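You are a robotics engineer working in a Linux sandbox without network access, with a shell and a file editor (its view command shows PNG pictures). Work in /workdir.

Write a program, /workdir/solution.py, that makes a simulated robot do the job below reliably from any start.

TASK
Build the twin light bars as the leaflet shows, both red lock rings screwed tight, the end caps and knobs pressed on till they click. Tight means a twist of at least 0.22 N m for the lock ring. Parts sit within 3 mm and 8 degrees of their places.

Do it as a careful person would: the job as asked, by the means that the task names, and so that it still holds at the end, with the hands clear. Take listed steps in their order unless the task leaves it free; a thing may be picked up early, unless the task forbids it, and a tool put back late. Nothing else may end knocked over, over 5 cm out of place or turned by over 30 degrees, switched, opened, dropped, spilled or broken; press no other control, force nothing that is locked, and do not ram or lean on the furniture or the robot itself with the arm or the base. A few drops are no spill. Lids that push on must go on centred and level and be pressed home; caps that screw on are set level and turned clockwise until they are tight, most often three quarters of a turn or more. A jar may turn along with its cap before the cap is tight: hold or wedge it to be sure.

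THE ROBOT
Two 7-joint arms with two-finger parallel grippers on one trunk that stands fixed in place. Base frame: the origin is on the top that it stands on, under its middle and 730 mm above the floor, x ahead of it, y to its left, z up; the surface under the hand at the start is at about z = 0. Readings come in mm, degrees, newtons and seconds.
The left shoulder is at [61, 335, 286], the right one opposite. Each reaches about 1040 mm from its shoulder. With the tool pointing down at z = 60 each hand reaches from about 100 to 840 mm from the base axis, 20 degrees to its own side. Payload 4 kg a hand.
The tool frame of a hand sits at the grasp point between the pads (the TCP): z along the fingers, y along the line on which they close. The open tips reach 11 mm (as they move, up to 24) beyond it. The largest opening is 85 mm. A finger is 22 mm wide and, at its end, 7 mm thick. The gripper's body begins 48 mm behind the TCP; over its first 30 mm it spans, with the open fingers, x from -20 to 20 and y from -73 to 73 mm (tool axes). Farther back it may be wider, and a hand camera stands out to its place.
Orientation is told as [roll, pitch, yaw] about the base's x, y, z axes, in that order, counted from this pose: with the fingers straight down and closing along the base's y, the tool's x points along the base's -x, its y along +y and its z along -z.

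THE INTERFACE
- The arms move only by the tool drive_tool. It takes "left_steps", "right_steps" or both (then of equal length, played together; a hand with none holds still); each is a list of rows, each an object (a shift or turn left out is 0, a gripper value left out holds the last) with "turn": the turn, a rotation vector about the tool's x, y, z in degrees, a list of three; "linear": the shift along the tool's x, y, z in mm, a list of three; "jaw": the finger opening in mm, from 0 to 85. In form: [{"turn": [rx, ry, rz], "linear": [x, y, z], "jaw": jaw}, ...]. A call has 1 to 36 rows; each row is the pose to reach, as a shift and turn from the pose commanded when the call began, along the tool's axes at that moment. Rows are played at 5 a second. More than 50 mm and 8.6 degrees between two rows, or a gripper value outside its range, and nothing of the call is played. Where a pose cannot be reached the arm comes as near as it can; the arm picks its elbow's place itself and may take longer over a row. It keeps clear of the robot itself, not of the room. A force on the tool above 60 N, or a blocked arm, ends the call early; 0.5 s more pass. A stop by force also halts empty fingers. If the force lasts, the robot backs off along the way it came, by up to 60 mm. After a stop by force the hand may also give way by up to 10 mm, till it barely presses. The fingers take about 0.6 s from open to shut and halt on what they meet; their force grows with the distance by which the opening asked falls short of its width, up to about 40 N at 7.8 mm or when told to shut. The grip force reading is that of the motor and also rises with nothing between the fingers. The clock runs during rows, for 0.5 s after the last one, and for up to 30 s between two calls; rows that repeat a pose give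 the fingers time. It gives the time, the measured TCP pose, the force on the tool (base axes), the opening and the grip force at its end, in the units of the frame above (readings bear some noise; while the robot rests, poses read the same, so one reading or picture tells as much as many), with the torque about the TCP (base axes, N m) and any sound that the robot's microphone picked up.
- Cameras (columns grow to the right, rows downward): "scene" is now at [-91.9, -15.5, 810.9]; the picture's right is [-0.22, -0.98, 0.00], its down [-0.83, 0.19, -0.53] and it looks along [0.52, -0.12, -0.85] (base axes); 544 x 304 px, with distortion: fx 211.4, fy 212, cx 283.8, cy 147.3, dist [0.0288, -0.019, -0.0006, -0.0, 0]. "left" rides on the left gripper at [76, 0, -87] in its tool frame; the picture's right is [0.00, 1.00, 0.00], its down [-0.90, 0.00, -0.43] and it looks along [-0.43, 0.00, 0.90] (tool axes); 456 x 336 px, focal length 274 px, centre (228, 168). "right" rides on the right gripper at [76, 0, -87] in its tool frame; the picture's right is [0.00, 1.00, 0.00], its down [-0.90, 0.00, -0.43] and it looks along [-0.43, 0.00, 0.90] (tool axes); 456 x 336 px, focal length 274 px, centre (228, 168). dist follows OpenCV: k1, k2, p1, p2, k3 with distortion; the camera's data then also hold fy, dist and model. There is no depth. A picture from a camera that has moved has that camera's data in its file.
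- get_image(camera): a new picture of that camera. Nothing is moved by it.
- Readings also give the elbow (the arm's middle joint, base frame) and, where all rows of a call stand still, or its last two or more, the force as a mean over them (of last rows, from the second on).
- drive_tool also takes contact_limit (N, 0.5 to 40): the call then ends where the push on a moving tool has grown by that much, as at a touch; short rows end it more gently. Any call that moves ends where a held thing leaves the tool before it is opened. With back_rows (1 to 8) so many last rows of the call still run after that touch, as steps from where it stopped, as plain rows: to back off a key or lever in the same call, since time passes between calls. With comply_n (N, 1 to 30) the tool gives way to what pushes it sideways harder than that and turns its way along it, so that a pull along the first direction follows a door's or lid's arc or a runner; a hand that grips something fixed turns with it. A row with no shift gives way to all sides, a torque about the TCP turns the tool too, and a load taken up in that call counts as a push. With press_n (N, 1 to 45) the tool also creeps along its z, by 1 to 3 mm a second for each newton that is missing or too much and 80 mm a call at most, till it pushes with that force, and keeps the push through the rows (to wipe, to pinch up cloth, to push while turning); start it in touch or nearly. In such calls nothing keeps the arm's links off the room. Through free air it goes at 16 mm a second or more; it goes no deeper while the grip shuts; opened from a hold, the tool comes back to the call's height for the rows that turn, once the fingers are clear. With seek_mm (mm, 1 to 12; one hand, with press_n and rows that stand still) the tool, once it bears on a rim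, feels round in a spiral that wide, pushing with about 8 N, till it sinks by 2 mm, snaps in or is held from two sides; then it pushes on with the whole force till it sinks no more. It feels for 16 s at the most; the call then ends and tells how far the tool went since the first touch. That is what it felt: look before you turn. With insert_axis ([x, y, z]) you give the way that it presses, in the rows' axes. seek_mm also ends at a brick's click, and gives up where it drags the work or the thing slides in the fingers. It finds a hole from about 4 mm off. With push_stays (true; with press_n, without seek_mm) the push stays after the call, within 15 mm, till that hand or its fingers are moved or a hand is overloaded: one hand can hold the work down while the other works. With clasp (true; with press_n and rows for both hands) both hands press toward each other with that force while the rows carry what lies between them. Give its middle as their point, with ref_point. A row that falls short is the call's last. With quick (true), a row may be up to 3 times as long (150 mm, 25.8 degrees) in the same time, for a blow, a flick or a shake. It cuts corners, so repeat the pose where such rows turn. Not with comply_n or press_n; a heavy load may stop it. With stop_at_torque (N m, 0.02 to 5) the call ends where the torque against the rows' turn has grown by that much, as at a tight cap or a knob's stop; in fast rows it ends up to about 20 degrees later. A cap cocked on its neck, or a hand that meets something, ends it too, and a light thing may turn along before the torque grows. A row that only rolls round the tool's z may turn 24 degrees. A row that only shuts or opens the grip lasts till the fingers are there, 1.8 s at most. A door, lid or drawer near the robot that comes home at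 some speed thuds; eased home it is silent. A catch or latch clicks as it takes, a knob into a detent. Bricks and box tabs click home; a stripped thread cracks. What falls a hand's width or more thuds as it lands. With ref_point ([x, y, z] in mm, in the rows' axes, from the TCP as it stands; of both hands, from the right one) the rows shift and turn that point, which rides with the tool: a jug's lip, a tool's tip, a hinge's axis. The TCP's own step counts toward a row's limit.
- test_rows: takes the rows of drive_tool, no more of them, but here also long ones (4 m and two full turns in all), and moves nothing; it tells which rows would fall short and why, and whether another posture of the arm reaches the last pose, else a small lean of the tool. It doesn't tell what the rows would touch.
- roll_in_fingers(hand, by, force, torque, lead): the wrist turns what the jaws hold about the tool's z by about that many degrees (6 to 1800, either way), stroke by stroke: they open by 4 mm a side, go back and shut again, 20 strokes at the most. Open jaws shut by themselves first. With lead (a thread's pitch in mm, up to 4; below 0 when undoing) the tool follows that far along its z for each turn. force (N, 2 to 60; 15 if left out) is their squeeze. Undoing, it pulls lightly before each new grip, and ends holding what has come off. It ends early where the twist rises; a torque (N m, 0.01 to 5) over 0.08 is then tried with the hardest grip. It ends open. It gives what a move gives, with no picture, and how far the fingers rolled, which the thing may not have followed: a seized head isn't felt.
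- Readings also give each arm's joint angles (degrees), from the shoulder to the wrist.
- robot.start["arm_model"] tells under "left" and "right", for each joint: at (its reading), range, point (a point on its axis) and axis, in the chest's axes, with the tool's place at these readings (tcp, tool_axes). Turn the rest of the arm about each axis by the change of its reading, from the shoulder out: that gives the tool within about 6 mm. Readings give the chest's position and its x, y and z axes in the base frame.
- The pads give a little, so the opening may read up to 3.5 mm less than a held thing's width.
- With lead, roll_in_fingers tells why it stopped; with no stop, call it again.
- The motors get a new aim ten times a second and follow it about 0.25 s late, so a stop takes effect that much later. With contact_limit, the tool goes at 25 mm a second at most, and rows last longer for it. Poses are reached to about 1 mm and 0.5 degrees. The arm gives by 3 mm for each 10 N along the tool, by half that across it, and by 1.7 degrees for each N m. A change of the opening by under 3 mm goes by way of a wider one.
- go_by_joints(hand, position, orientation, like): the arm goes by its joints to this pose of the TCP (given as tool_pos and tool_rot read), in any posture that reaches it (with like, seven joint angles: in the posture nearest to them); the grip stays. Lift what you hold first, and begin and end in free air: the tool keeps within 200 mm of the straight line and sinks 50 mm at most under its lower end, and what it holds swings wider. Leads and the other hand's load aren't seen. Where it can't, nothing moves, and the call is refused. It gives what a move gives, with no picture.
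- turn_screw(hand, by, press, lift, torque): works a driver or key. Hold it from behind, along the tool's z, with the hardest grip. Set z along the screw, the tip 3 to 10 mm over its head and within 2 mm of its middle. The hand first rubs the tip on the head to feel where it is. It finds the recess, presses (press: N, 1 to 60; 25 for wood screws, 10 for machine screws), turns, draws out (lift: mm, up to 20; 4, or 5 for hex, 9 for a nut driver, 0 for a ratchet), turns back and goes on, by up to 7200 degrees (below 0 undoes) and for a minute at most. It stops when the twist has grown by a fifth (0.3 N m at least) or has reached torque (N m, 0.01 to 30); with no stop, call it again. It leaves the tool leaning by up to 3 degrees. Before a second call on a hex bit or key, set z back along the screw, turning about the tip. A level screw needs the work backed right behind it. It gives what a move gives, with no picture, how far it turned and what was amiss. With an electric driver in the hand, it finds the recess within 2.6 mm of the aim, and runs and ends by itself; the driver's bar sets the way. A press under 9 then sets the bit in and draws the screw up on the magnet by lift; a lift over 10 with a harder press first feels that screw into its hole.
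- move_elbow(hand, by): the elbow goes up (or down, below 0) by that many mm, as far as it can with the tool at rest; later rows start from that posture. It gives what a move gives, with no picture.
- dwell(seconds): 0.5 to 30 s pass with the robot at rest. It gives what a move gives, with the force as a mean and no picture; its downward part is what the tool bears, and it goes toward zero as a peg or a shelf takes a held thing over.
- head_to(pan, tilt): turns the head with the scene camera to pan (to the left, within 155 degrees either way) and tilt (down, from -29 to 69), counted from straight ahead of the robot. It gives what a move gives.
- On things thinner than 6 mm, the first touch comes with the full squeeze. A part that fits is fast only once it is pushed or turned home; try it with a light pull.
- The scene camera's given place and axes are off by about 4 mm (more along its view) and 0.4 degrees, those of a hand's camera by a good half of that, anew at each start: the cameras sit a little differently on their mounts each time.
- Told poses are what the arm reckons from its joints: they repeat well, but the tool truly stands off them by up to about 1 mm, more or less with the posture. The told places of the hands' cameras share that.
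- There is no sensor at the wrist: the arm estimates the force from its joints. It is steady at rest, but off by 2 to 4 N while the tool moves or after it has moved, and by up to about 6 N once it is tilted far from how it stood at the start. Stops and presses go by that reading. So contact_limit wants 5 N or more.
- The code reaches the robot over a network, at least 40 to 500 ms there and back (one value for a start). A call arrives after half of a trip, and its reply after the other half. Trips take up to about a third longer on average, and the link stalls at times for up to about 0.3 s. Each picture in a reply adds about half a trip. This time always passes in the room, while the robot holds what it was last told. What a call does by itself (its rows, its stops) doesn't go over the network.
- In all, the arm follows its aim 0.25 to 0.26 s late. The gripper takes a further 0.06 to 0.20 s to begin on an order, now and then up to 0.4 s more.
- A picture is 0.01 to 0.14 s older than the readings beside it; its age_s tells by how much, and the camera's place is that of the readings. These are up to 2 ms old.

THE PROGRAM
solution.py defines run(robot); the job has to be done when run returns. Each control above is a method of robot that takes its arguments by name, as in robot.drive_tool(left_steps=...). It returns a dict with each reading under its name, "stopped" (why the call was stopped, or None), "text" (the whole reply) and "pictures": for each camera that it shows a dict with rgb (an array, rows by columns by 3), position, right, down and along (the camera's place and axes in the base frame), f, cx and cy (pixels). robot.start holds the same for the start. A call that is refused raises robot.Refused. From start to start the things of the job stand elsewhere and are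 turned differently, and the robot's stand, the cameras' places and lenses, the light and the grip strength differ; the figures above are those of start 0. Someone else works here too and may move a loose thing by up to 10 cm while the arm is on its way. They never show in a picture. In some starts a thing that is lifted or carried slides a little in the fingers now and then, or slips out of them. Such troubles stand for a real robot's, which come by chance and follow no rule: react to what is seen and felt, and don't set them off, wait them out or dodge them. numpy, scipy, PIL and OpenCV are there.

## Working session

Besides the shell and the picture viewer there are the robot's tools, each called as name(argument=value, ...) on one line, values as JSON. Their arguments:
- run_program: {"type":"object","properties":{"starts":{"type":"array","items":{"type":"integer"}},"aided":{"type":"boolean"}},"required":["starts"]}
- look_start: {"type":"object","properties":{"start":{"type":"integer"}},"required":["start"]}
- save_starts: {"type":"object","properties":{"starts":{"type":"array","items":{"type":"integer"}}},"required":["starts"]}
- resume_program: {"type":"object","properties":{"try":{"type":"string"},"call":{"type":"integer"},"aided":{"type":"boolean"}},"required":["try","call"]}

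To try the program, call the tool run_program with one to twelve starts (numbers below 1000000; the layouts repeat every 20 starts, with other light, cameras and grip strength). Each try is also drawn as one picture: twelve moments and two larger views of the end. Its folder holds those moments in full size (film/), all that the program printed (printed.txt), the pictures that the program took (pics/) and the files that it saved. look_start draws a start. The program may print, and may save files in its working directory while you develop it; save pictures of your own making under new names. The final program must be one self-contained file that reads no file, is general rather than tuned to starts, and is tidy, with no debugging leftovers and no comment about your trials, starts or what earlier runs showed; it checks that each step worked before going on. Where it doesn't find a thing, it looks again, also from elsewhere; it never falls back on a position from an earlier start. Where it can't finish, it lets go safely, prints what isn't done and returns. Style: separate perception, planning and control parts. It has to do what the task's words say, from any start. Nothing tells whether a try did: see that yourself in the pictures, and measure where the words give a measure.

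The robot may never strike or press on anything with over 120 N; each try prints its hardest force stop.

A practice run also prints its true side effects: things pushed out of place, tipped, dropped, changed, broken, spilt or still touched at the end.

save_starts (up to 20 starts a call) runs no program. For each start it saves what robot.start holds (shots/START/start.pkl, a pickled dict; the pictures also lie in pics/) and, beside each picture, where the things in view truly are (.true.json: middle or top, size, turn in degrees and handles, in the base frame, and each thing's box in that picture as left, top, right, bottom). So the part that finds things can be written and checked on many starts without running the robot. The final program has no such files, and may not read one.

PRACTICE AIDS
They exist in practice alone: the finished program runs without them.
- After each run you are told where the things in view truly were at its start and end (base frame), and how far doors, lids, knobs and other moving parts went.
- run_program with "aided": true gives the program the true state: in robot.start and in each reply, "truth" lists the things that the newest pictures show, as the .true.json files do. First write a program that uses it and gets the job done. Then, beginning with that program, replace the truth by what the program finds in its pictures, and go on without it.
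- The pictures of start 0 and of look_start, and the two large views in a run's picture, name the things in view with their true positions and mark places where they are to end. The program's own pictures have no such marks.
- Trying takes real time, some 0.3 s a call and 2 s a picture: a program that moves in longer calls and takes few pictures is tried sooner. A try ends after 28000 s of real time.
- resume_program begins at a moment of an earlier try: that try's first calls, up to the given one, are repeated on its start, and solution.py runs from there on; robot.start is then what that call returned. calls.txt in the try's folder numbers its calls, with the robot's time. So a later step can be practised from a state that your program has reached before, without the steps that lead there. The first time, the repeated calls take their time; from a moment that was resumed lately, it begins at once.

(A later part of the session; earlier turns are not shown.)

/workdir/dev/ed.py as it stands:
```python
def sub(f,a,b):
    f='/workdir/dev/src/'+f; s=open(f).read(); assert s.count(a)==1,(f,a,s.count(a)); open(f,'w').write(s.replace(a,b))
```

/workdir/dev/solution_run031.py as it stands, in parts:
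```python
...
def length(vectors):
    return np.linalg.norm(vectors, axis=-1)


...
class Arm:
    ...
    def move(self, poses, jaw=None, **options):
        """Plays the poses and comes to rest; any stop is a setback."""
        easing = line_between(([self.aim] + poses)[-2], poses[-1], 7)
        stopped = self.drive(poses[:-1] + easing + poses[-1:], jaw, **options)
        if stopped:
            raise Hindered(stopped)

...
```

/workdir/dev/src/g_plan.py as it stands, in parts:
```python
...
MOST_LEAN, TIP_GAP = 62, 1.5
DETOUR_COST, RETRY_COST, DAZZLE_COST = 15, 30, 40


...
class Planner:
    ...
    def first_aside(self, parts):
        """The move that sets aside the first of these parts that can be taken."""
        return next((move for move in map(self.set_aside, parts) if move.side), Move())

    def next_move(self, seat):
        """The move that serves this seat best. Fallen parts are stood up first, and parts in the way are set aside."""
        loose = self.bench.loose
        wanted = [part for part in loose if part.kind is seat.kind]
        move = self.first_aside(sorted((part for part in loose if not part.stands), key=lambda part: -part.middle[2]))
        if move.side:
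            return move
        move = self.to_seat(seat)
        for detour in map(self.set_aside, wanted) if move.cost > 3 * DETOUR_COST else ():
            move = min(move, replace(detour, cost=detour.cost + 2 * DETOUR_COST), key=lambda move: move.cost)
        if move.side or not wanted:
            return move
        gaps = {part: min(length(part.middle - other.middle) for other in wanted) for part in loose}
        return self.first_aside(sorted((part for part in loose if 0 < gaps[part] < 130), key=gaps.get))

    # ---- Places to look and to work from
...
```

run_program(starts=[411,1006,1019,1016,1018,1003], aided=true)

```text
start 411: the program ran to its end; ended at 1111 s after 573 calls; force stops 0; side effects: none; picture: runs/039_start411/film.png
truly, at the start (base frame, mm): light bar plinth middle [345.0, 60.0, 24.0], turned -90.0 degrees; foot adapter middle [197.0, 102.0, 13.0], turned -71.0 degrees; light stick middle [432.0, 104.0, 54.0], turned 57.0 degrees; diffuser tube middle [210.0, 362.0, 39.0], turned 85.0 degrees; light stick middle [125.0, 191.0, 54.0], turned 107.0 degrees; diffuser tube middle [329.0, 283.0, 39.0], turned -30.0 degrees; foot adapter middle [400.0, -161.0, 13.0], turned 168.0 degrees; light stick middle [265.0, -260.0, 54.0], turned 72.0 degrees; diffuser tube middle [463.0, -121.0, 39.0], turned 111.0 degrees; light stick middle [386.0, -258.0, 54.0], turned 37.0 degrees; diffuser tube middle [155.0, -174.0, 39.0], turned -94.0 degrees; battery pack middle [441.0, 294.0, 15.0], turned -21.0 degrees; lock ring middle [468.0, 186.0, 8.0], turned 83.0 degrees; end cap middle [466.0, -41.0, 10.0], turned 134.0 degrees; blue knob middle [483.0, 85.0, 8.0], turned -49.0 degrees; lock ring middle [232.0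, -94.0, 8.0], turned 75.0 degrees
truly, at the end (base frame, mm): light bar plinth middle [345.0, 60.0, 24.0], turned -90.0 degrees; foot adapter middle [345.0, 156.0, 53.0], turned -89.0 degrees; light stick middle [345.0, 156.0, 108.0], turned 91.0 degrees; diffuser tube middle [344.0, -34.0, 109.0], turned 55.0 degrees; light stick middle [345.0, 156.0, 204.0], turned -179.0 degrees; diffuser tube middle [344.0, 156.0, 109.0], turned -41.0 degrees; light stick middle [345.0, -34.0, 204.0], turned 180.0 degrees; diffuser tube middle [345.0, 156.0, 205.0], turned 172.0 degrees; light stick middle [345.0, -34.0, 108.0], turned 90.0 degrees; diffuser tube middle [344.0, -34.0, 205.0], turned -44.0 degrees; battery pack middle [362.0, 60.0, 27.0], turned -90.0 degrees; lock ring middle [345.0, -35.0, 39.0], turned -78.0 degrees; end cap middle [345.0, 156.0, 256.0], turned 155.0 degrees; blue knob middle [320.0, 88.0, 37.0], turned 121.0 degrees; lock ring middle [345.0, 155.0, 39.0], turned 71.0 degrees; end cap middle [345.0, -34.0, 256.0], turned -65.0 degrees
Setback: the left camera is overexposed.
Setback: the lock ring is not where it was.
The twin light bars are built.

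start 1006: the program ran to its end; ended at 1188 s after 601 calls; force stops 0; side effects: none; picture: runs/039_start1006/film.png
truly, at the start (base frame, mm): light bar plinth middle [263.0, -36.0, 24.0], turned -79.0 degrees; foot adapter middle [369.0, -72.0, 13.0], turned 27.0 degrees; light stick middle [243.0, 177.0, 54.0], turned -65.0 degrees; diffuser tube middle [435.0, 264.0, 39.0], turned 75.0 degrees; light stick middle [215.0, 278.0, 54.0], turned -143.0 degrees; diffuser tube middle [148.0, 46.0, 39.0], turned 81.0 degrees; foot adapter middle [442.0, -250.0, 13.0], turned 76.0 degrees; light stick middle [391.0, 37.0, 54.0], turned 69.0 degrees; diffuser tube middle [385.0, -166.0, 39.0], turned -25.0 degrees; light stick middle [135.0, -113.0, 54.0], turned 89.0 degrees; diffuser tube middle [252.0, -362.0, 39.0], turned 120.0 degrees; battery pack middle [43.0, -213.0, 15.0], turned 96.0 degrees; lock ring middle [112.0, 192.0, 8.0], turned 161.0 degrees; end cap middle [418.0, 129.0, 10.0], turned 160.0 degrees; blue knob middle [448.0, 24.0, 8.0], turned 89.0 degrees; lock ring middle [154.0, -175.0, 8.0], turned 86.0 degrees
truly, at the end (base frame, mm): light bar plinth middle [263.0, -36.0, 24.0], turned -79.0 degrees; diffuser tube middle [245.0, 58.0, 205.0], turned 6.0 degrees; diffuser tube middle [244.0, 57.0, 109.0], turned 62.0 degrees; diffuser tube middle [282.0, -128.0, 109.0], turned -13.0 degrees; light stick middle [282.0, -128.0, 204.0], turned 12.0 degrees; diffuser tube middle [282.0, -129.0, 205.0], turned 142.0 degrees; battery pack middle [279.0, -32.0, 27.0], turned -79.0 degrees; lock ring middle [244.0, 58.0, 39.0], turned 154.0 degrees; end cap middle [245.0, 58.0, 256.0], turned 171.0 degrees; blue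 knob middle [233.0, -13.0, 37.0], turned -91.0 degrees; lock ring middle [281.0, -129.0, 39.0], turned 8.0 degrees; end cap middle [282.0, -128.0, 256.0], turned -155.0 degrees; white knob middle [244.0, -68.0, 37.0], turned -173.0 degrees; large sail middle [332.0, -615.0, 45.0], turned -90.0 degrees; large sail middle [210.0, -615.0, 45.0], turned -90.0 degrees; rig baseplate middle [360.0, 650.0, 69.0], turned -90.0 degrees
Setback: the left camera is overexposed.
Setback: the battery pack is not where it was.
The twin light bars are built.

start 1019: the program ran to its end; ended at 1526 s after 743 calls; force stops 0; side effects: none; picture: runs/039_start1019/film.png
truly, at the start (base frame, mm): light bar plinth middle [361.0, 4.0, 24.0], turned -90.0 degrees; foot adapter middle [225.0, 135.0, 13.0], turned 120.0 degrees; light stick middle [231.0, 271.0, 54.0], turned 33.0 degrees; diffuser tube middle [432.0, 231.0, 39.0], turned 144.0 degrees; light stick middle [250.0, 45.0, 54.0], turned -3.0 degrees; diffuser tube middle [301.0, 277.0, 39.0], turned 63.0 degrees; foot adapter middle [427.0, -213.0, 13.0], turned 108.0 degrees; light stick middle [419.0, -267.0, 54.0], turned -82.0 degrees; diffuser tube middle [326.0, -381.0, 39.0], turned -34.0 degrees; light stick middle [178.0, -358.0, 54.0], turned -10.0 degrees; diffuser tube middle [346.0, -168.0, 39.0], turned -65.0 degrees; battery pack middle [56.0, 172.0, 15.0], turned 101.0 degrees; lock ring middle [128.0, 38.0, 8.0], turned -51.0 degrees; end cap middle [466.0, -39.0, 10.0], turned 167.0 degrees; lock ring middle [219.0, -230.0, 8.0], turned -121.0 degrees; end cap middle [302.0, -295.0, 10.0], turned 53.0 degrees
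truly, at the end (base frame, mm): light bar plinth middle [361.0, 4.0, 24.0], turned -90.0 degrees; diffuser tube middle [362.0, 99.0, 109.0], turned 114.0 degrees; light stick middle [362.0, 99.0, 108.0], turned 90.0 degrees; diffuser tube middle [360.0, -92.0, 109.0], turned 20.0 degrees; light stick middle [362.0, 99.0, 204.0], turned 180.0 degrees; diffuser tube middle [362.0, 99.0, 205.0], turned -84.0 degrees; light stick middle [360.0, -91.0, 204.0], turned -91.0 degrees; diffuser tube middle [360.0, -92.0, 205.0], turned -86.0 degrees; battery pack middle [378.0, 4.0, 27.0], turned 89.0 degrees; lock ring middle [362.0, 99.0, 39.0], turned -80.0 degrees; end cap middle [362.0, 99.0, 256.0], turned 166.0 degrees; lock ring middle [360.0, -91.0, 39.0], turned -134.0 degrees; end cap middle [360.0, -91.0, 256.0], turned 72.0 degrees; side grip middle [490.0, 500.0, 45.0], turned -90.0 degrees; side grip middle [490.0, 438.0, 45.0], turned -90.0 degrees; video lamp middle [412.0, 490.0, 26.0], turned -90.0 degrees
Setback: the right camera is overexposed.
Setback: the battery pack has slid in the fingers.
Setback: the lock ring slipped out of the fingers.
Setback: the light stick has slid in the fingers.
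The twin light bars are built.

start 1016: the program ran to its end; ended at 1565 s after 1055 calls; force stops 0; side effects: none; picture: runs/039_start1016/film.png
truly, at the start (base frame, mm): light bar plinth middle [345.0, -110.0, 24.0], turned -90.0 degrees; foot adapter middle [253.0, -16.0, 13.0], turned -114.0 degrees; light stick middle [228.0, -228.0, 54.0], turned 69.0 degrees; diffuser tube middle [147.0, 68.0, 39.0], turned 168.0 degrees; light stick middle [391.0, 87.0, 54.0], turned -164.0 degrees; diffuser tube middle [234.0, 99.0, 39.0], turned 167.0 degrees; light stick middle [179.0, -411.0, 54.0], turned -76.0 degrees; diffuser tube middle [301.0, -329.0, 39.0], turned -69.0 degrees; light stick middle [443.0, -267.0, 54.0], turned -125.0 degrees; diffuser tube middle [358.0, -410.0, 39.0], turned 166.0 degrees; battery pack middle [434.0, -114.0, 15.0], turned 106.0 degrees; lock ring middle [151.0, 186.0, 8.0], turned -50.0 degrees; end cap middle [308.0, 66.0, 10.0], turned -99.0 degrees; blue knob middle [183.0, -215.0, 8.0], turned -96.0 degrees; lock ring middle [451.0, -383.0, 8.0], turned -29.0 degrees; end cap middle [537.0, -332.0, 10.0], turned 40.0 degrees
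truly, at the end (base frame, mm): light bar plinth middle [345.0, -110.0, 24.0], turned -90.0 degrees; foot adapter middle [345.0, -15.0, 53.0], turned -90.0 degrees; light stick middle [228.0, -228.0, 54.0], turned 69.0 degrees; diffuser tube middle [147.0, 68.0, 39.0], turned 168.0 degrees; light stick middle [391.0, 87.0, 54.0], turned -164.0 degrees; diffuser tube middle [234.0, 99.0, 39.0], turned 167.0 degrees; foot adapter middle [124.0, -393.0, 13.0], turned -136.0 degrees; light stick middle [179.0, -411.0, 54.0], turned -76.0 degrees; diffuser tube middle [301.0, -329.0, 39.0], turned -69.0 degrees; light stick middle [443.0, -267.0, 54.0], turned -125.0 degrees; diffuser tube middle [358.0, -410.0, 39.0], turned 166.0 degrees; battery pack middle [362.0, -110.0, 27.0], turned 90.0 degrees; lock ring middle [151.0, 186.0, 8.0], turned -50.0 degrees; end cap middle [308.0, 66.0, 10.0], turned -99.0 degrees; blue knob middle [320.0, -82.0, 37.0], turned -75.0 degrees; lock ring middle [451.0, -383.0, 8.0], turned -29.0 degrees
Setback: the right camera is overexposed.
Setback: no way is found to take the foot adapter.
Setback: no way is found to take the foot adapter.
Setback: no way is found to take the foot adapter.
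Setback: no way is found to take the foot adapter.
Setback: no way is found to take the foot adapter.
Setback: no way is found to take the foot adapter.
Setback: no way is found to take the foot adapter.
Setback: no way is found to take the foot adapter.
Setback: no way is found to take the foot adapter.
Setback: no way is found to take the foot adapter.
Setback: no way is found to take the foot adapter.
Setback: no way is found to take the foot adapter.
Setback: no way is found to take the foot adapter.
Setback: no way is found to take the foot adapter.
Setback: no way is found to take the foot adapter.
Setback: no way is found to take the foot adapter.
Setback: no way is found to take the foot adapter.
Setback: no way is found to take the foot adapter.
Setback: no way is found to take the foot adapter.
Setback: no way is found to take the foot adapter.
Not done: foot adapter, lock ring, lock ring, light stick, light stick, diffuser tube, diffuser tube, light stick, light stick, diffuser tube, diffuser tube, end cap, end cap.

start 1018: the program ran to its end; ended at 1036 s after 532 calls; force stops 0; side effects: none; picture: runs/039_start1018/film.png
truly, at the start (base frame, mm): light bar plinth middle [295.0, -10.0, 24.0], turned -90.0 degrees; foot adapter middle [203.0, -57.0, 13.0], turned 174.0 degrees; light stick middle [97.0, 110.0, 54.0], turned -16.0 degrees; diffuser tube middle [318.0, 203.0, 39.0], turned 80.0 degrees; light stick middle [390.0, 231.0, 54.0], turned -10.0 degrees; diffuser tube middle [469.0, 203.0, 39.0], turned -180.0 degrees; foot adapter middle [400.0, -194.0, 13.0], turned -36.0 degrees; light stick middle [383.0, -88.0, 54.0], turned -113.0 degrees; diffuser tube middle [153.0, -144.0, 39.0], turned 48.0 degrees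; light stick middle [200.0, 35.0, 54.0], turned 96.0 degrees; diffuser tube middle [108.0, 27.0, 39.0], turned 11.0 degrees; battery pack middle [70.0, -71.0, 15.0], turned 95.0 degrees; lock ring middle [153.0, 183.0, 8.0], turned -69.0 degrees; end cap middle [25.0, 145.0, 10.0], turned -89.0 degrees; blue knob middle [221.0, 155.0, 8.0], turned 67.0 degrees; lock ring middle [349.0, -268.0, 8.0], turned 180.0 degrees
truly, at the end (base frame, mm): light bar plinth middle [295.0, -10.0, 24.0], turned -90.0 degrees; foot adapter middle [295.0, 86.0, 53.0], turned 180.0 degrees; light stick middle [295.0, 86.0, 204.0], turned 1.0 degrees; diffuser tube middle [294.0, 86.0, 109.0], turned 31.0 degrees; light stick middle [295.0, -105.0, 204.0], turned -90.0 degrees; diffuser tube middle [295.0, 85.0, 205.0], turned -179.0 degrees; foot adapter middle [295.0, -105.0, 53.0], turned 0.0 degrees; light stick middle [295.0, -105.0, 108.0], turned 180.0 degrees; diffuser tube middle [295.0, -105.0, 205.0], turned -12.0 degrees; light stick middle [295.0, 86.0, 108.0], turned -90.0 degrees; diffuser tube middle [294.0, -105.0, 109.0], turned 1.0 degrees; battery pack middle [312.0, -10.0, 27.0], turned 90.0 degrees; lock ring middle [295.0, 85.0, 39.0], turned -104.0 degrees; end cap middle [295.0, -105.0, 256.0], turned -138.0 degrees; blue knob middle [270.0, 18.0, 37.0], turned -163.0 degrees; lock ring middle [295.0, -105.0, 39.0], turned -167.0 degrees
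Setback: the left camera is overexposed.
The twin light bars are built.

start 1003: the program ran to its end; ended at 1018 s after 481 calls; force stops 0; side effects: none; picture: runs/039_start1003/film.png
truly, at the start (base frame, mm): light bar plinth middle [348.0, -97.0, 24.0], turned -91.0 degrees; foot adapter middle [231.0, 152.0, 13.0], turned 164.0 degrees; light stick middle [483.0, -156.0, 54.0], turned -31.0 degrees; diffuser tube middle [429.0, 63.0, 39.0], turned -8.0 degrees; light stick middle [144.0, -9.0, 54.0], turned -48.0 degrees; diffuser tube middle [486.0, -18.0, 39.0], turned -176.0 degrees; foot adapter middle [440.0, -278.0, 13.0], turned 61.0 degrees; light stick middle [435.0, -143.0, 54.0], turned -1.0 degrees; diffuser tube middle [257.0, -167.0, 39.0], turned 71.0 degrees; light stick middle [403.0, -419.0, 54.0], turned 60.0 degrees; diffuser tube middle [204.0, -249.0, 39.0], turned -165.0 degrees; battery pack middle [99.0, 84.0, 15.0], turned 99.0 degrees; lock ring middle [220.0, 81.0, 8.0], turned -133.0 degrees; end cap middle [211.0, -52.0, 10.0], turned 112.0 degrees; blue knob middle [484.0, -219.0, 8.0], turned -174.0 degrees; lock ring middle [275.0, -333.0, 8.0], turned -40.0 degrees
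truly, at the end (base frame, mm): light bar plinth middle [348.0, -97.0, 24.0], turned -91.0 degrees; diffuser tube middle [349.0, -1.0, 109.0], turned -19.0 degrees; light stick middle [349.0, -2.0, 204.0], turned 179.0 degrees; diffuser tube middle [349.0, -3.0, 205.0], turned -167.0 degrees; light stick middle [349.0, -2.0, 108.0], turned -92.0 degrees; diffuser tube middle [346.0, -191.0, 109.0], turned 80.0 degrees; diffuser tube middle [346.0, -191.0, 205.0], turned -146.0 degrees; battery pack middle [365.0, -97.0, 27.0], turned 90.0 degrees; lock ring middle [349.0, -2.0, 39.0], turned -169.0 degrees; end cap middle [349.0, -2.0, 256.0], turned 131.0 degrees; blue knob middle [323.0, -69.0, 37.0], turned -36.0 degrees; lock ring middle [346.0, -192.0, 39.0], turned -28.0 degrees; end cap middle [346.0, -192.0, 256.0], turned -26.0 degrees; white knob middle [322.0, -125.0, 37.0], turned -22.0 degrees; side grip middle [490.0, 400.0, 45.0], turned -90.0 degrees; video lamp middle [412.0, 390.0, 26.0], turned -90.0 degrees
Setback: the light stick has slid in the fingers.
The twin light bars are built.
```

```bash
cd /workdir; grep -n "STEP\|SETBACK" runs/039_start1016/notes.txt | head -20; awk '/STEP foot adapter/{c++} c>=2' runs/039_start1016/notes.txt | cut -c1-260 | head -70
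```

```text
1:    41 SETBACK the right camera is overexposed
26:    91 STEP battery pack 266.7
37:    96 STEP white knob 304.8
49:    101 STEP blue knob 327.2
61:    106 STEP foot adapter 349.3
72:    111 STEP foot adapter 370.7
93:    111 SETBACK no way is found to take the foot adapter
115:    125 SETBACK no way is found to take the foot adapter
137:    139 SETBACK no way is found to take the foot adapter
159:    153 SETBACK no way is found to take the foot adapter
181:    167 SETBACK no way is found to take the foot adapter
203:    181 SETBACK no way is found to take the foot adapter
225:    195 SETBACK no way is found to take the foot adapter
247:    209 SETBACK no way is found to take the foot adapter
269:    223 SETBACK no way is found to take the foot adapter
291:    237 SETBACK no way is found to take the foot adapter
313:    251 SETBACK no way is found to take the foot adapter
335:    265 SETBACK no way is found to take the foot adapter
357:    279 SETBACK no way is found to take the foot adapter
379:    293 SETBACK no way is found to take the foot adapter
    111 STEP foot adapter 370.7
    111 plan foot adapter to seat right 135.1 20.8 [ 119.7 -406.9   30. ] [ 38.5 -10.9   0. ] 74 [ 339.8 -194.5   70. ] [-34.6 -20.1   0. ] -60 ends at lean 0
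    111 test right hand would fall short: row 9, 10, 11, 12, 13, 14, 15 (row 9: the arm would meet the robot's body; short by 16.0 mm and 3.0 degrees; another posture of the arm reaches the last pose)
    111 plan foot adapter to seat right 165.1 20.8 [ 119.7 -406.9   30. ] [ 38.5 -10.9   0. ] 74 [ 352.5 -216.5   70. ] [34.6 20.1 -0. ] 120 ends at lean 0
    111 test right hand would fall short: row 9, 10, 11, 12, 13, 14, 15 (row 9: the arm would meet the robot's body; short by 16.0 mm and 3.0 degrees; another posture of the arm reaches the last pose)
    111 plan foot adapter to seat right 195.2 20.8 [ 119.7 -406.9   30. ] [ 38.5 -10.9   0. ] 74 [ 357.1 -199.1   70. ] [-20.1  34.6   0. ] -150 ends at lean 0
    111 test right hand would fall short: row 9, 10, 11, 12, 13, 14, 15, 16 (row 9: the arm would meet the robot's body; short by 16.0 mm and 3.0 degrees; another posture of the arm reaches the last pose)
    111 plan foot adapter to seat right 255.1 20.8 [ 119.7 -406.9   30. ] [ 38.5 -10.9   0. ] 74 [ 339.8 -194.5   70. ] [-34.6 -20.1   0. ] -60 ends at lean 0
    111 test right hand would fall short: row 9, 10, 11, 12, 13, 14, 15 (row 9: the arm would meet the robot's body; short by 16.0 mm and 3.0 degrees; another posture of the arm reaches the last pose)
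    111 plan foot adapter to seat right 285.1 20.8 [ 119.7 -406.9   30. ] [ 38.5 -10.9   0. ] 74 [ 352.5 -216.5   70. ] [34.6 20.1 -0. ] 120 ends at lean 0
    111 test right hand would fall short: row 9, 10, 11, 12, 13, 14, 15 (row 9: the arm would meet the robot's body; short by 16.0 mm and 3.0 degrees; another posture of the arm reaches the last pose)
    111 plan foot adapter to seat right 315.2 20.8 [ 119.7 -406.9   30. ] [ 38.5 -10.9   0. ] 74 [ 357.1 -199.1   70. ] [-20.1  34.6   0. ] -150 ends at lean 0
    111 test right hand would fall short: row 9, 10, 11, 12, 13, 14, 15, 16 (row 9: the arm would meet the robot's body; short by 16.0 mm and 3.0 degrees; another posture of the arm reaches the last pose)
    111 plan foot adapter to seat right 375.1 20.8 [ 119.7 -406.9   30. ] [ 38.5 -10.9   0. ] 74 [ 339.8 -194.5   70. ] [-34.6 -20.1   0. ] -60 ends at lean 0
    111 test right hand would fall short: row 9, 10, 11, 12, 13, 14, 15 (row 9: the arm would meet the robot's body; short by 16.0 mm and 3.0 degrees; another posture of the arm reaches the last pose)
    111 plan foot adapter to seat right 405.1 20.8 [ 119.7 -406.9   30. ] [ 38.5 -10.9   0. ] 74 [ 352.5 -216.5   70. ] [34.6 20.1 -0. ] 120 ends at lean 0
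    111 test right hand would fall short: row 9, 10, 11, 12, 13, 14, 15 (row 9: the arm would meet the robot's body; short by 16.0 mm and 3.0 degrees; another posture of the arm reaches the last pose)
    111 plan foot adapter to seat right 435.2 20.8 [ 119.7 -406.9   30. ] [ 38.5 -10.9   0. ] 74 [ 357.1 -199.1   70. ] [-20.1  34.6   0. ] -150 ends at lean 0
    111 test right hand would fall short: row 9, 10, 11, 12, 13, 14, 15, 16 (row 9: the arm would meet the robot's body; short by 16.0 mm and 3.0 degrees; another posture of the arm reaches the last pose)
    111 plan foot adapter to seat right 495.1 20.8 [ 119.7 -406.9   30. ] [ 38.5 -10.9   0. ] 74 [ 339.8 -194.5   70. ] [-34.6 -20.1   0. ] -60 ends at lean 0
    111 test right hand would fall short: row 9, 10, 11, 12, 13, 14, 15 (row 9: the arm would meet the robot's body; short by 16.0 mm and 3.0 degrees; another posture of the arm reaches the last pose)
    111 SETBACK no way is found to take the foot adapter
    125 review plinth [-0.6  0.3] 0.71
    125 plan foot adapter to seat right 525.1 20.8 [ 119.7 -406.9   30. ] [ 38.5 -10.9   0. ] 74 [ 351.9 -216.2   70. ] [34.6 20.1 -0. ] 120 ends at lean 0
    125 test right hand would fall short: row 9, 10, 11, 12, 13, 14, 15 (row 9: the arm would meet the robot's body; short by 16.0 mm and 3.0 degrees; another posture of the arm reaches the last pose)
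    125 plan foot adapter to seat right 555.2 20.8 [ 119.7 -406.9   30. ] [ 38.5 -10.9   0. ] 74 [ 356.5 -198.9   70. ] [-20.1  34.6   0. ] -150 ends at lean 0
    125 test right hand would fall short: row 9, 10, 11, 12, 13, 14, 15, 16 (row 9: the arm would meet the robot's body; short by 16.0 mm and 3.0 degrees; another posture of the arm reaches the last pose)
    125 plan foot adapter to seat right 615.1 20.8 [ 119.7 -406.9   30. ] [ 38.5 -10.9   0. ] 74 [ 339.2 -194.2   70. ] [-34.6 -20.1   0. ] -60 ends at lean 0
    125 test right hand would fall short: row 9, 10, 11, 12, 13, 14, 15 (row 9: the arm would meet the robot's body; short by 16.0 mm and 3.0 degrees; another posture of the arm reaches the last pose)
    125 plan foot adapter to seat right 645.1 20.8 [ 119.7 -406.9   30. ] [ 38.5 -10.9   0. ] 74 [ 351.9 -216.2   70. ] [34.6 20.1 -0. ] 120 ends at lean 0
    125 test right hand would fall short: row 9, 10, 11, 12, 13, 14, 15 (row 9: the arm would meet the robot's body; short by 16.0 mm and 3.0 degrees; another posture of the arm reaches the last pose)
    125 plan foot adapter to seat right 675.2 20.8 [ 119.7 -406.9   30. ] [ 38.5 -10.9   0. ] 74 [ 356.5 -198.9   70. ] [-20.1  34.6   0. ] -150 ends at lean 0
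    125 test right hand would fall short: row 9, 10, 11, 12, 13, 14, 15, 16 (row 9: the arm would meet the robot's body; short by 16.0 mm and 3.0 degrees; another posture of the arm reaches the last pose)
    125 plan foot adapter to seat right 735.1 20.8 [ 119.7 -406.9   30. ] [ 38.5 -10.9   0. ] 74 [ 339.2 -194.2   70. ] [-34.6 -20.1   0. ] -60 ends at lean 0
    125 test right hand would fall short: row 9, 10, 11, 12, 13, 14, 15 (row 9: the arm would meet the robot's body; short by 16.0 mm and 3.0 degrees; another posture of the arm reaches the last pose)
    125 plan foot adapter to seat right 765.1 20.8 [ 119.7 -406.9   30. ] [ 38.5 -10.9   0. ] 74 [ 351.9 -216.2   70. ] [34.6 20.1 -0. ] 120 ends at lean 0
    125 test right hand would fall short: row 9, 10, 11, 12, 13, 14, 15 (row 9: the arm would meet the robot's body; short by 16.0 mm and 3.0 degrees; another posture of the arm reaches the last pose)
    125 plan foot adapter to seat right 795.2 20.8 [ 119.7 -406.9   30. ] [ 38.5 -10.9   0. ] 74 [ 356.5 -198.9   70. ] [-20.1  34.6   0. ] -150 ends at lean 0
    125 test right hand would fall short: row 9, 10, 11, 12, 13, 14, 15, 16 (row 9: the arm would meet the robot's body; short by 16.0 mm and 3.0 degrees; another posture of the arm reaches the last pose)
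    125 plan foot adapter to seat right 855.1 20.8 [ 119.7 -406.9   30. ] [ 38.5 -10.9   0. ] 74 [ 339.2 -194.2   70. ] [-34.6 -20.1   0. ] -60 ends at lean 0
    125 test right hand would fall short: row 9, 10, 11, 12, 13, 14, 15 (row 9: the arm would meet the robot's body; short by 16.0 mm and 3.0 degrees; another posture of the arm reaches the last pose)
    125 plan foot adapter to seat right 885.1 20.8 [ 119.7 -406.9   30. ] [ 38.5 -10.9   0. ] 74 [ 351.9 -216.2   70. ] [34.6 20.1 -0. ] 120 ends at lean 0
    125 test right hand would fall short: row 9, 10, 11, 12, 13, 14, 15 (row 9: the arm would meet the robot's body; short by 16.0 mm and 3.0 degrees; another posture of the arm reaches the last pose)
    125 SETBACK no way is found to take the foot adapter
    139 review plinth [ 0.1 -0.1] 0.71
    139 plan foot adapter to seat right 915.2 20.8 [ 119.7 -406.9   30. ] [ 38.5 -10.9   0. ] 74 [ 356.6 -198.9   70. ] [-20.1  34.6   0. ] -150 ends at lean 0
    139 test right hand would fall short: row 9, 10, 11, 12, 13, 14, 15, 16 (row 9: the arm would meet the robot's body; short by 16.0 mm and 3.0 degrees; another posture of the arm reaches the last pose)
    139 plan foot adapter to seat right 975.1 20.8 [ 119.7 -406.9   30. ] [ 38.5 -10.9   0. ] 74 [ 339.3 -194.3   70. ] [-34.6 -20.1   0. ] -60 ends at lean 0
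    139 test right hand would fall short: row 9, 10, 11, 12, 13, 14, 15 (row 9: the arm would meet the robot's body; short by 16.0 mm and 3.0 degrees; another posture of the arm reaches the last pose)
    139 plan foot adapter to seat right 1005.1 20.8 [ 119.7 -406.9   30. ] [ 38.5 -10.9   0. ] 74 [ 352.  -216.3   70. ] [34.6 20.1 -0. ] 120 ends at lean 0
    139 test right hand would fall short: row 9, 10, 11, 12, 13, 14, 15 (row 9: the arm would meet the robot's body; short by 16.0 mm and 3.0 degrees; another posture of the arm reaches the last pose)
    139 plan foot adapter to seat right 1035.2 20.8 [ 119.7 -406.9   30. ] [ 38.5 -10.9   0. ] 74 [ 356.6 -198.9   70. ] [-20.1  34.6   0. ] -150 ends at lean 0
    139 test right hand would fall short: row 9, 10, 11, 12, 13, 14, 15, 16 (row 9: the arm would meet the robot's body; short by 16.0 mm and 3.0 degrees; another posture of the arm reaches the last pose)
    139 plan foot adapter to seat right 1095.1 20.8 [ 119.7 -406.9   30. ] [ 38.5 -10.9   0. ] 74 [ 339.3 -194.3   70. ] [-34.6 -20.1   0. ] -60 ends at lean 0
    139 test right hand would fall short: row 9, 10, 11, 12, 13, 14, 15 (row 9: the arm would meet the robot's body; short by 16.0 mm and 3.0 degrees; another posture of the arm reaches the last pose)
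    139 plan foot adapter to seat right 1125.1 20.8 [ 119.7 -406.9   30. ] [ 38.5 -10.9   0. ] 74 [ 352.  -216.3   70. ] [34.6 20.1 -0. ] 120 ends at lean 0
    139 test right hand would fall short: row 9, 10, 11, 12, 13, 14, 15 (row 9: the arm would meet the robot's body; short by 16.0 mm and 3.0 degrees; another posture of the arm reaches the last pose)
    139 plan foot adapter to seat right 1155.2 20.8 [ 119.7 -406.9   30. ] [ 38.5 -10.9   0. ] 74 [ 356.6 -198.9   70. ] [-20.1  34.6   0. ] -150 ends at lean 0
    139 test right hand would fall short: row 9, 10, 11, 12, 13, 14, 15, 16 (row 9: the arm would meet the robot's body; short by 16.0 mm and 3.0 degrees; another posture of the arm reaches the last pose)
    139 plan foot adapter to seat right 1215.1 20.8 [ 119.7 -406.9   30. ] [ 38.5 -10.9   0. ] 74 [ 339.3 -194.3   70. ] [-34.6 -20.1   0. ] -60 ends at lean 0
    139 test right hand would fall short: row 9, 10, 11, 12, 13, 14, 15 (row 9: the arm would meet the robot's body; short by 16.0 mm and 3.0 degrees; another posture of the arm reaches the last pose)
    139 plan foot adapter to seat right 1245.1 20.8 [ 119.7 -406.9   30. ] [ 38.5 -10.9   0. ] 74 [ 352.  -216.3   70. ] [34.6 20.1 -0. ] 120 ends at lean 0
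    139 test right hand would fall short: row 9, 10, 11, 12, 13, 14, 15 (row 9: the arm would meet the robot's body; short by 16.0 mm and 3.0 degrees; another posture of the arm reaches the last pose)
    139 plan foot adapter to seat right 1275.2 20.8 [ 119.7 -406.9   30. ] [ 38.5 -10.9   0. ] 74 [ 356.6 -198.9   70. ] [-20.1  34.6   0. ] -150 ends at lean 0
    139 test right hand would fall short: row 9, 10, 11, 12, 13, 14, 15, 16 (row 9: the arm would meet the robot's body; short by 16.0 mm and 3.0 degrees; another posture of the arm reaches the last pose)
    139 SETBACK no way is found to take the foot adapter
    153 review plinth [-0.  -0.1] 0.68
    153 plan foot adapter to seat right 1335.1 20.8 [ 119.7 -406.9   30. ] [ 38.5 -10.9   0. ] 74 [ 339.2 -194.4   70. ] [-34.6 -20.1   0. ] -60 ends at lean 0
    153 test right hand would fall short: row 9, 10, 11, 12, 13, 14, 15 (row 9: the arm would meet the robot's body; short by 16.0 mm and 3.0 degrees; another posture of the arm reaches the last pose)
    153 plan foot adapter to seat right 1365.1 20.8 [ 119.7 -406.9   30. ] [ 38.5 -10.9   0. ] 74 [ 351.9 -216.3   70. ] [34.6 20.1 -0. ] 120 ends at lean 0
```

```bash
cd /workdir/dev; cat src/f_reach.py
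```

```text
# =============================================================================
# Planning
# =============================================================================

SIDES = {"left": 1, "right": -1}
SHOULDER = np.array([60.0, 330, 286])
UPPER_ARM, FOREARM, WRIST_TO_TCP = 421.0, 314.5, 309.5

# Tool poses (x, y, z, yaw, tilt) of the left arm; the right arm's are their mirror images.
LOOKOUTS = ((340, 270, 310, 125, -10), (290, 40, 310, 140, -10), (400, 170, 310, 80, 0), (440, 210, 310, 25, 0),
            (330, 80, 310, 0, 0), (440, 60, 380, 10, -25), (430, 390, 380, 15, -25))
FAR_LOOKOUTS = ((350, -150, 310, 40, 30), (300, -150, 310, 60, 20), (400, -150, 380, 80, 40), (440, -100, 380, 100, 40),
                (440, -250, 380, 100, 40), (200, -200, 380, 140, 40), (350, -150, 310, 240, -10))
STEREO_STEPS = ((0, 0), (45, 0), (0, -45))
PARKED, PARKED_JOINTS = (380, 470, 370, 120, 0), [-88, 21, -88, 90, 21, 89, 60]
PARKED_WIDE = (270, 610, 420, 150, 0)


def tool_pose(x, y, z, yaw, tilt=0.0):
    """The tool pointing down, then tilted about its closing line (camera upward)."""
    return upright(x, y, z, yaw) @ pose_of(turn=(0, tilt, 0)) @ DOWN


def own_side(side, x, y, z, yaw, tilt):
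    return tool_pose(x, SIDES[side] * y, z, SIDES[side] * yaw, tilt)


def shoulder_of(side):
    return SHOULDER * (1, SIDES[side], 1)


def wrist_of(tool):
    return tool[:3, 3] - WRIST_TO_TCP * tool[:3, 2]


def straightened(tool, elbow):
    """The tool swung about the wrist, part of the way toward the forearm's line and never lower."""
    forearm = wrist_of(tool) - elbow
    swung = turned_about(wrist_of(tool), 45 * np.cross(tool[:3, 2], forearm / length(forearm))) @ tool
    return raised(swung, max(tool[2, 3] - swung[2, 3], 0))


class Posture:
    """An arm with its elbow up and its tool at a pose."""

    def __init__(self, side, tool):
        self.wrist = wrist_of(tool)
        line = self.wrist - shoulder_of(side)
        self.span = length(line)
        line /= self.span
        level = length(line[:2])
        ahead = np.array([line[0], line[1], 0]) / level
        self.bearing = np.degrees(np.arccos(ahead[0]))
        self.out = SIDES[side] * np.array([-ahead[1], ahead[0], 0])
        self.up = (0, 0, level) - line[2] * ahead
        span = min(max(self.span, 150), 730)
        along = (UPPER_ARM ** 2 - FOREARM ** 2 + span ** 2) / (2 * span)
        upper_arm = along * line + np.sqrt(UPPER_ARM ** 2 - along ** 2) * self.up
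        self.elbow = shoulder_of(side) + upper_arm
        self.lead = upper_arm @ ahead  # near zero, the shoulder may flip over
        forearm = (self.wrist - self.elbow) / length(self.wrist - self.elbow)
        in_tool = forearm @ tool[:3, :3]
        inward = forearm[2] * ahead - (0, 0, forearm @ ahead)
        self.bend, self.roll, self.twist = np.degrees(np.arctan2(
            (length(in_tool[:2]), -SIDES[side] * in_tool[1], tool[:3, 2] @ self.out),
            (in_tool[2], in_tool[0], tool[:3, 2] @ inward)))

    def swivel(self, elbow):
        """The angle by which an elbow has swung outward from the raised one."""
        return np.degrees(np.arctan2((elbow - self.wrist) @ self.out, (elbow - self.wrist) @ self.up))

    def strain(self):
        """A cost for how near the arm is to its limits; infinite beyond them."""
        used = np.array([(self.span - 660) / 60, (300 - self.span) / 45, (90 - self.lead) / 130, (self.bend - 98) / 16,
                         (20 - self.bend) / 21, (abs(self.roll) - 120) / 48, (abs(self.twist) - 90) / 50,
                         (self.bearing - 95) / 30]).clip(0)
        return 2 * used @ used + self.span / 1000 + abs(self.roll) / 500 if used.max() < 1 else np.inf

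    def forearm_points(self):
        return (np.linspace(self.wrist, self.elbow, 8)[:, None] + dots(45, -25)).reshape(-1, 3)


def lean_and_yaw(tool):
    """Splits a tool's orientation into a turn about the vertical and a lean after it."""
    axis = np.cross(tool[:3, 2], (0, 0, 1))
    lean = axis / (length(axis) + 1e-12) * lean_of(tool @ DOWN)
    return lean, yaw_of(pose_of(turn=-lean) @ tool @ DOWN)


def line_between(start, goal, stride, full_turns=0):
    """Poses from start to goal, at most a stride and a row's turn apart."""
    (lean, yaw), (end_lean, end_yaw) = lean_and_yaw(start), lean_and_yaw(goal)
    shift, turn = goal[:3, 3] - start[:3, 3], wrapped(end_yaw - yaw) + 360 * full_turns
    count = int(max(length(shift) / stride, (abs(turn) + length(end_lean - lean)) / 8.3)) + 1
    return [pose_of(start[:3, 3] + share * shift, lean + share * (end_lean - lean))
            @ upright(yaw=yaw + share * turn) @ DOWN for share in np.arange(1, count + 1) / count]


def route_between(side, start, goal):
    """A way to the goal that keeps the wrist off its stops and goes round the arm's own column."""
    def end_roll(poses):
        return abs(np.unwrap([Posture(side, pose).roll for pose in poses], period=360)[-1])

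    def radial(pose):
        return (wrist_of(pose) - shoulder_of(side)) * (1, 1, 0)

    least = min(length(radial(start)), length(radial(goal)), 380)
    routes = [[start] + [shifted(pose, radial(pose) * max(least / length(radial(pose)) - 1, 0))
                         for pose in line_between(start, goal, 32, turns)] for turns in (0, 1, -1)]
    return min(routes, key=lambda route: end_roll(route) + len(route))
```

```bash
cd /workdir; grep "plan " runs/038_start1016/notes.txt | cut -c1-200 | head -12; echo; for r in $(ls -d runs/*_start*16 runs/*_start1[0-9]36 runs/*_start1[0-9]56 2>/dev/null); do [ -f $r/notes.txt ] && (echo $r; grep "plan foot\|aside" $r/notes.txt | cut -c1-170 | head -6); done
```

```text
    87 plan battery pack to seat right 5.0 36 [ 435.3 -113.7   41. ] [ 0. -0.  0.] -73 [ 363.1 -110.    53.3] [ 0. -0.  0.] -90 ends at lean 0
    92 plan white knob to seat right 2.0 19.6 [ 243.8 -114.8   27. ] [ 0. -0.  0.] -130 [ 320.9 -138.4   56. ] [ 0. -0.  0.] -160 ends at lean 0
    125 plan white knob to seat right 2.1 19.6 [ 243.8 -115.1   27. ] [ 0. -0.  0.] -102 [ 320.9 -138.1   56. ] [ 0. -0.  0.] -160 ends at lean 0
    130 plan blue knob to seat right 12.6 19.6 [ 179.4 -206.3   29.3] [-26. -15.   0.] -60 [311.1 -80.4  58.3] [ -5.2 -29.6   0. ] -10 ends at lean 0
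    141 plan foot adapter to seat right 1.4 20.8 [254.2 -16.   28.5] [ 0. -0.  0.] -147 [346.4 -15.6  68.5] [ 0. -0.  0.] -120 ends at lean 0
    146 plan foot adapter to seat right 31.2 20.8 [ 120.9 -405.8   30. ] [ 38.2 -11.7   0. ] 73 [ 339.8 -194.5   70. ] [-34.6 -20.    0. ] -60 ends at lean 0
    146 plan foot adapter to seat right 61.3 20.8 [ 120.9 -405.8   30. ] [ 38.2 -11.7   0. ] 73 [ 352.5 -216.5   70. ] [34.6 20.  -0. ] 120 ends at lean 0
    151 plan lock ring to seat right 2.4 37.6 [153.5 185.4  25. ] [ 0. -0.  0.] -100 [345.9 -15.9  56.2] [ 0. -0.  0.] -130 ends at lean 0
    157 plan lock ring to seat right 1.8 37.6 [ 451.9 -382.5   25. ] [ 0. -0.  0.] 170 [ 346.5 -205.2   56.2] [ 0. -0.  0.] -160 ends at lean 0
    163 plan light stick to seat right 1.8 15.2 [392.7  87.   95. ] [ 0. -0.  0.] -176 [345.3 -15.  149. ] [ 0. -0.  0.] -90 ends at lean 0
    163 plan light stick to seat right 2.1 15.2 [392.7  87.   95. ] [ 0. -0.  0.] 4 [345.3 -15.  149. ] [ 0. -0.  0.] -180 ends at lean 0
    168 plan light stick to seat right 1.6 15.2 [ 444.5 -267.7   95. ] [ 0. -0.  0.] -127 [ 346.3 -205.1  149. ] [ 0. -0.  0.] -180 ends at lean 0

runs/023_start16
    110 plan blue knob aside left 20.5 19.6 [ 148.9 -130.    27.3] [ 1.2 44.7 -0. ] 175 [ 170.2 -158.7   26.4] [-22.5  39.    0. ] 30 ends at lean 0
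    122 plan foot adapter to seat right 9.4 20.8 [253.5 -16.3  28.5] [ 0. -0.  0.] -94 [345.  -13.9  68.5] [ 0. -0.  0.] -165 ends at lean 0
    127 plan foot adapter to seat right 55.2 20.8 [ 119.3 -406.7   30. ] [ 38.2 -11.9   0. ] 73 [ 339.5 -194.2   70. ] [-34.6 -20.    0. ] -60 ends at lean 0
    148 plan foot adapter aside left 41.3 25.8 [ 389.6 -256.5   27.1] [-3.7  2.3  0. ] 123 [231.3 -84.9  28.8] [-7.5 13.   0. ] 30 ends at lean 90
    155 plan foot adapter aside left 24.4 25.8 [217.4 -89.2  27.9] [ 16.4 -23.5   0. ] 33 [206.9 -99.   23.4] [ 28.5 -49.4   0. ] -150 ends at lean 18
    155 plan foot adapter aside left 37.2 25.8 [228.8 -81.8  27.3] [ 0.1  1.7 -0. ] 33 [ 150.4 -164.5   27.7] [  7.5 -13.    0. ] -150 ends at lean 90
runs/027_start116
    107 plan foot adapter to seat right 1.4 20.8 [251.6 -16.3  28.5] [ 0. -0.  0.] -135 [343.3 -14.6  68.5] [ 0. -0.  0.] -120 ends at lean 0
    128 plan foot adapter aside left 12.9 20.8 [324.7 -46.8  58.8] [ 23.8 -16.8   0. ] 56 [220.    0.   28.5] [ 0. -0.  0.] 120 ends at lean 0
    135 plan foot adapter to seat right 1.5 20.8 [220.2  -0.7  28.5] [ 0. -0.  0.] -103 [344.5 -15.   68.5] [ 0. -0.  0.] -135 ends at lean 0
    157 plan foot adapter aside left 78.0 35.4 [380.7  36.2  29.8] [13.2  1.8 -0. ] -125 [226.3 -90.   31.9] [-0. 30.  0.] 0 ends at lean 90
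    157 plan foot adapter aside left 79.3 25.8 [378.6  31.   27.7] [ 2.6  3.1 -0. ] -92 [225.1   8.8  28.8] [-13.    7.5   0. ] 60 ends at lean 90
    157 plan foot adapter aside left 79.2 25.8 [378.6  31.   27.7] [ 2.6  3.1 -0. ] 88 [228.8 -84.9  28.8] [-7.5 13.   0. ] -150 ends at lean 90
runs/038_start1016
    141 plan foot adapter to seat right 1.4 20.8 [254.2 -16.   28.5] [ 0. -0.  0.] -147 [346.4 -15.6  68.5] [ 0. -0.  0.] -120 ends at lean 0
    146 plan foot adapter to seat right 31.2 20.8 [ 120.9 -405.8   30. ] [ 38.2 -11.7   0. ] 73 [ 339.8 -194.5   70. ] [-34.6 -20.    0. ] -60 ends at lean 0
    146 plan foot adapter to seat right 61.3 20.8 [ 120.9 -405.8   30. ] [ 38.2 -11.7   0. ] 73 [ 352.5 -216.5   70. ] [34.6 20.  -0. ] 120 ends at lean 0
runs/039_start1016
    106 plan foot adapter to seat left 1.4 20.8 [253.1 -16.6  28.5] [ 0. -0.  0.] 132 [345.5 -15.2  68.5] [ 0. -0.  0.] 150 ends at lean 0
    111 plan foot adapter to seat right 135.1 20.8 [ 119.7 -406.9   30. ] [ 38.5 -10.9   0. ] 74 [ 339.8 -194.5   70. ] [-34.6 -20.1   0. ] -60 ends at lean 0
    111 plan foot adapter to seat right 165.1 20.8 [ 119.7 -406.9   30. ] [ 38.5 -10.9   0. ] 74 [ 352.5 -216.5   70. ] [34.6 20.1 -0. ] 120 ends at lean 0
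    111 plan foot adapter to seat right 195.2 20.8 [ 119.7 -406.9   30. ] [ 38.5 -10.9   0. ] 74 [ 357.1 -199.1   70. ] [-20.1  34.6   0. ] -150 ends at lean 0
    111 plan foot adapter to seat right 255.1 20.8 [ 119.7 -406.9   30. ] [ 38.5 -10.9   0. ] 74 [ 339.8 -194.5   70. ] [-34.6 -20.1   0. ] -60 ends at lean 0
    111 plan foot adapter to seat right 285.1 20.8 [ 119.7 -406.9   30. ] [ 38.5 -10.9   0. ] 74 [ 352.5 -216.5   70. ] [34.6 20.1 -0. ] 120 ends at lean 0
```

```bash
cd /workdir/dev; python - <<'P'
from ed import sub
sub('g_plan.py','''DETOUR_COST, RETRY_COST, DAZZLE_COST = 15, 30, 40
''','''DETOUR_COST, RETRY_COST, DAZZLE_COST, HOPELESS_COST = 15, 30, 40, 200
''')
sub('g_plan.py','''        if move.side or not wanted:
            return move
        gaps = {part: min(length(part.middle - other.middle) for other in wanted) for part in loose}
        return self.first_aside(sorted((part for part in loose if 0 < gaps[part] < 130), key=gaps.get))
''','''        if move.cost < HOPELESS_COST or not wanted:
            return move
        gaps = {part: min(length(part.middle - other.middle) for other in wanted) for part in loose}
        clearing = self.first_aside(sorted((part for part in loose if 0 < gaps[part] < 130), key=gaps.get))
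        return clearing if clearing.side else move
''')
P
cat tplan1.py; ls benches; cat env.py
```

```text
exec(open('/workdir/dev/env.py').read())
for f in sorted(glob.glob('benches/*.pkl'),key=lambda f:int(f[-7:-4])%20):
    for sides in ([sys.argv[1]],):
        pl,loose,cl,wa=pickle.load(open(f,'rb'))
        b=Bench(); b.plinth=Part(PLINTH,pl); b.loose=[Part(K[n],p) for n,p in loose]; b.clutter=cl; b.work_area=wa
        P=Planner(b); P.dazzled=[s for s in SIDES if s not in sides][0]; out=[]
        for seat in SEATS:
            for _ in range(4):
                m=P.next_move(seat)
                if m.side is None or m.seat: break
                out.append(f'aside({m.side} {m.part.kind.name} {m.cost:.0f})'); m.part.pose=m.release@m.load.pose
            if m.side is None or not m.seat:
                w=[p for p in b.loose if p.kind is seat.kind]
                out.append(f'NONE {seat.kind.name} {np.round(w[0].middle[:2]) if w else ""}')
                if w: b.loose.remove(w[0])
            else:
                b.loose.remove(m.part)
                if m.cost>15: out.append(f'{m.side}-{m.part.kind.name.split()[1]}:t{lean_of(m.grasp@DOWN):.0f}c{m.cost:.0f}')
            b.fitted.append(seat)
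        print(int(f[-7:-4])%20,sides[0],' '.join(out),flush=True)
026_start211.pkl
028_start301.pkl
028_start302.pkl
029_start303.pkl
029_start307.pkl
029_start312.pkl
029_start315.pkl
030_start404.pkl
030_start406.pkl
030_start408.pkl
030_start409.pkl
030_start410.pkl
030_start417.pkl
030_start418.pkl
031_start400.pkl
031_start405.pkl
031_start413.pkl
031_start414.pkl
031_start416.pkl
031_start419.pkl
from tools import *
import time,resource
for f in sorted(glob.glob('/workdir/dev/src/[a-g]*.py')): exec(open(f).read())
def note(*a): pass
def rss(): return resource.getrusage(resource.RUSAGE_SELF).ru_maxrss//1024
K={k.name:k for k in (PLINTH,BATTERY,WHITE_KNOB,BLUE_KNOB,ADAPTER,RING,STICK,TUBE,CAP)}
def runs(*pats): return sorted(sum([glob.glob('/workdir/runs/'+a) for a in pats],[]))
def mkbench(s):
    L=load(runs(s)[0]); L=L[:max(i for i,l in enumerate(L) if l['tag']=='calib')+1]
    b=Bench()
    V=[mkview(View,l) for l in L if l['tag'] in('survey','stereo')]; b.find_plinth([V[k::3] for k in range(3)])
    m={side:b.calibrate([mkview(View,l) for l in L if l['tag']=='calib' and l['side']==side]) for side in SIDES}
    V=[mkview(View,l,m[l['side']]) for l in L if l['tag'] in('survey','stereo')]
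    b.take_stock(V[::3]); b.map_clutter([V[k::3] for k in range(3)])
    return b,V
def rest(kind,x,y,yaw,turn):
    p=upright(yaw=yaw)@pose_of(turn=turn)@pose_of(-kind.middle)
    return shifted(p,(x,y,-carry(p,kind.shape.corners)[:,2].min()))
def desc(m):
    if not m.side: return 'NONE'
    return f"{m.side} c{m.cost:.1f} w{m.load.width:.0f} leanG {lean_of(m.grasp@DOWN):.0f} tipG {tip_height(m.grasp,m.load.width):.1f} leanR {lean_of(m.release@DOWN):.0f} ends {lean_of(m.release@m.load.pose):.0f} at {np.round((m.release@m.load.pose)[:3,3])}"
```

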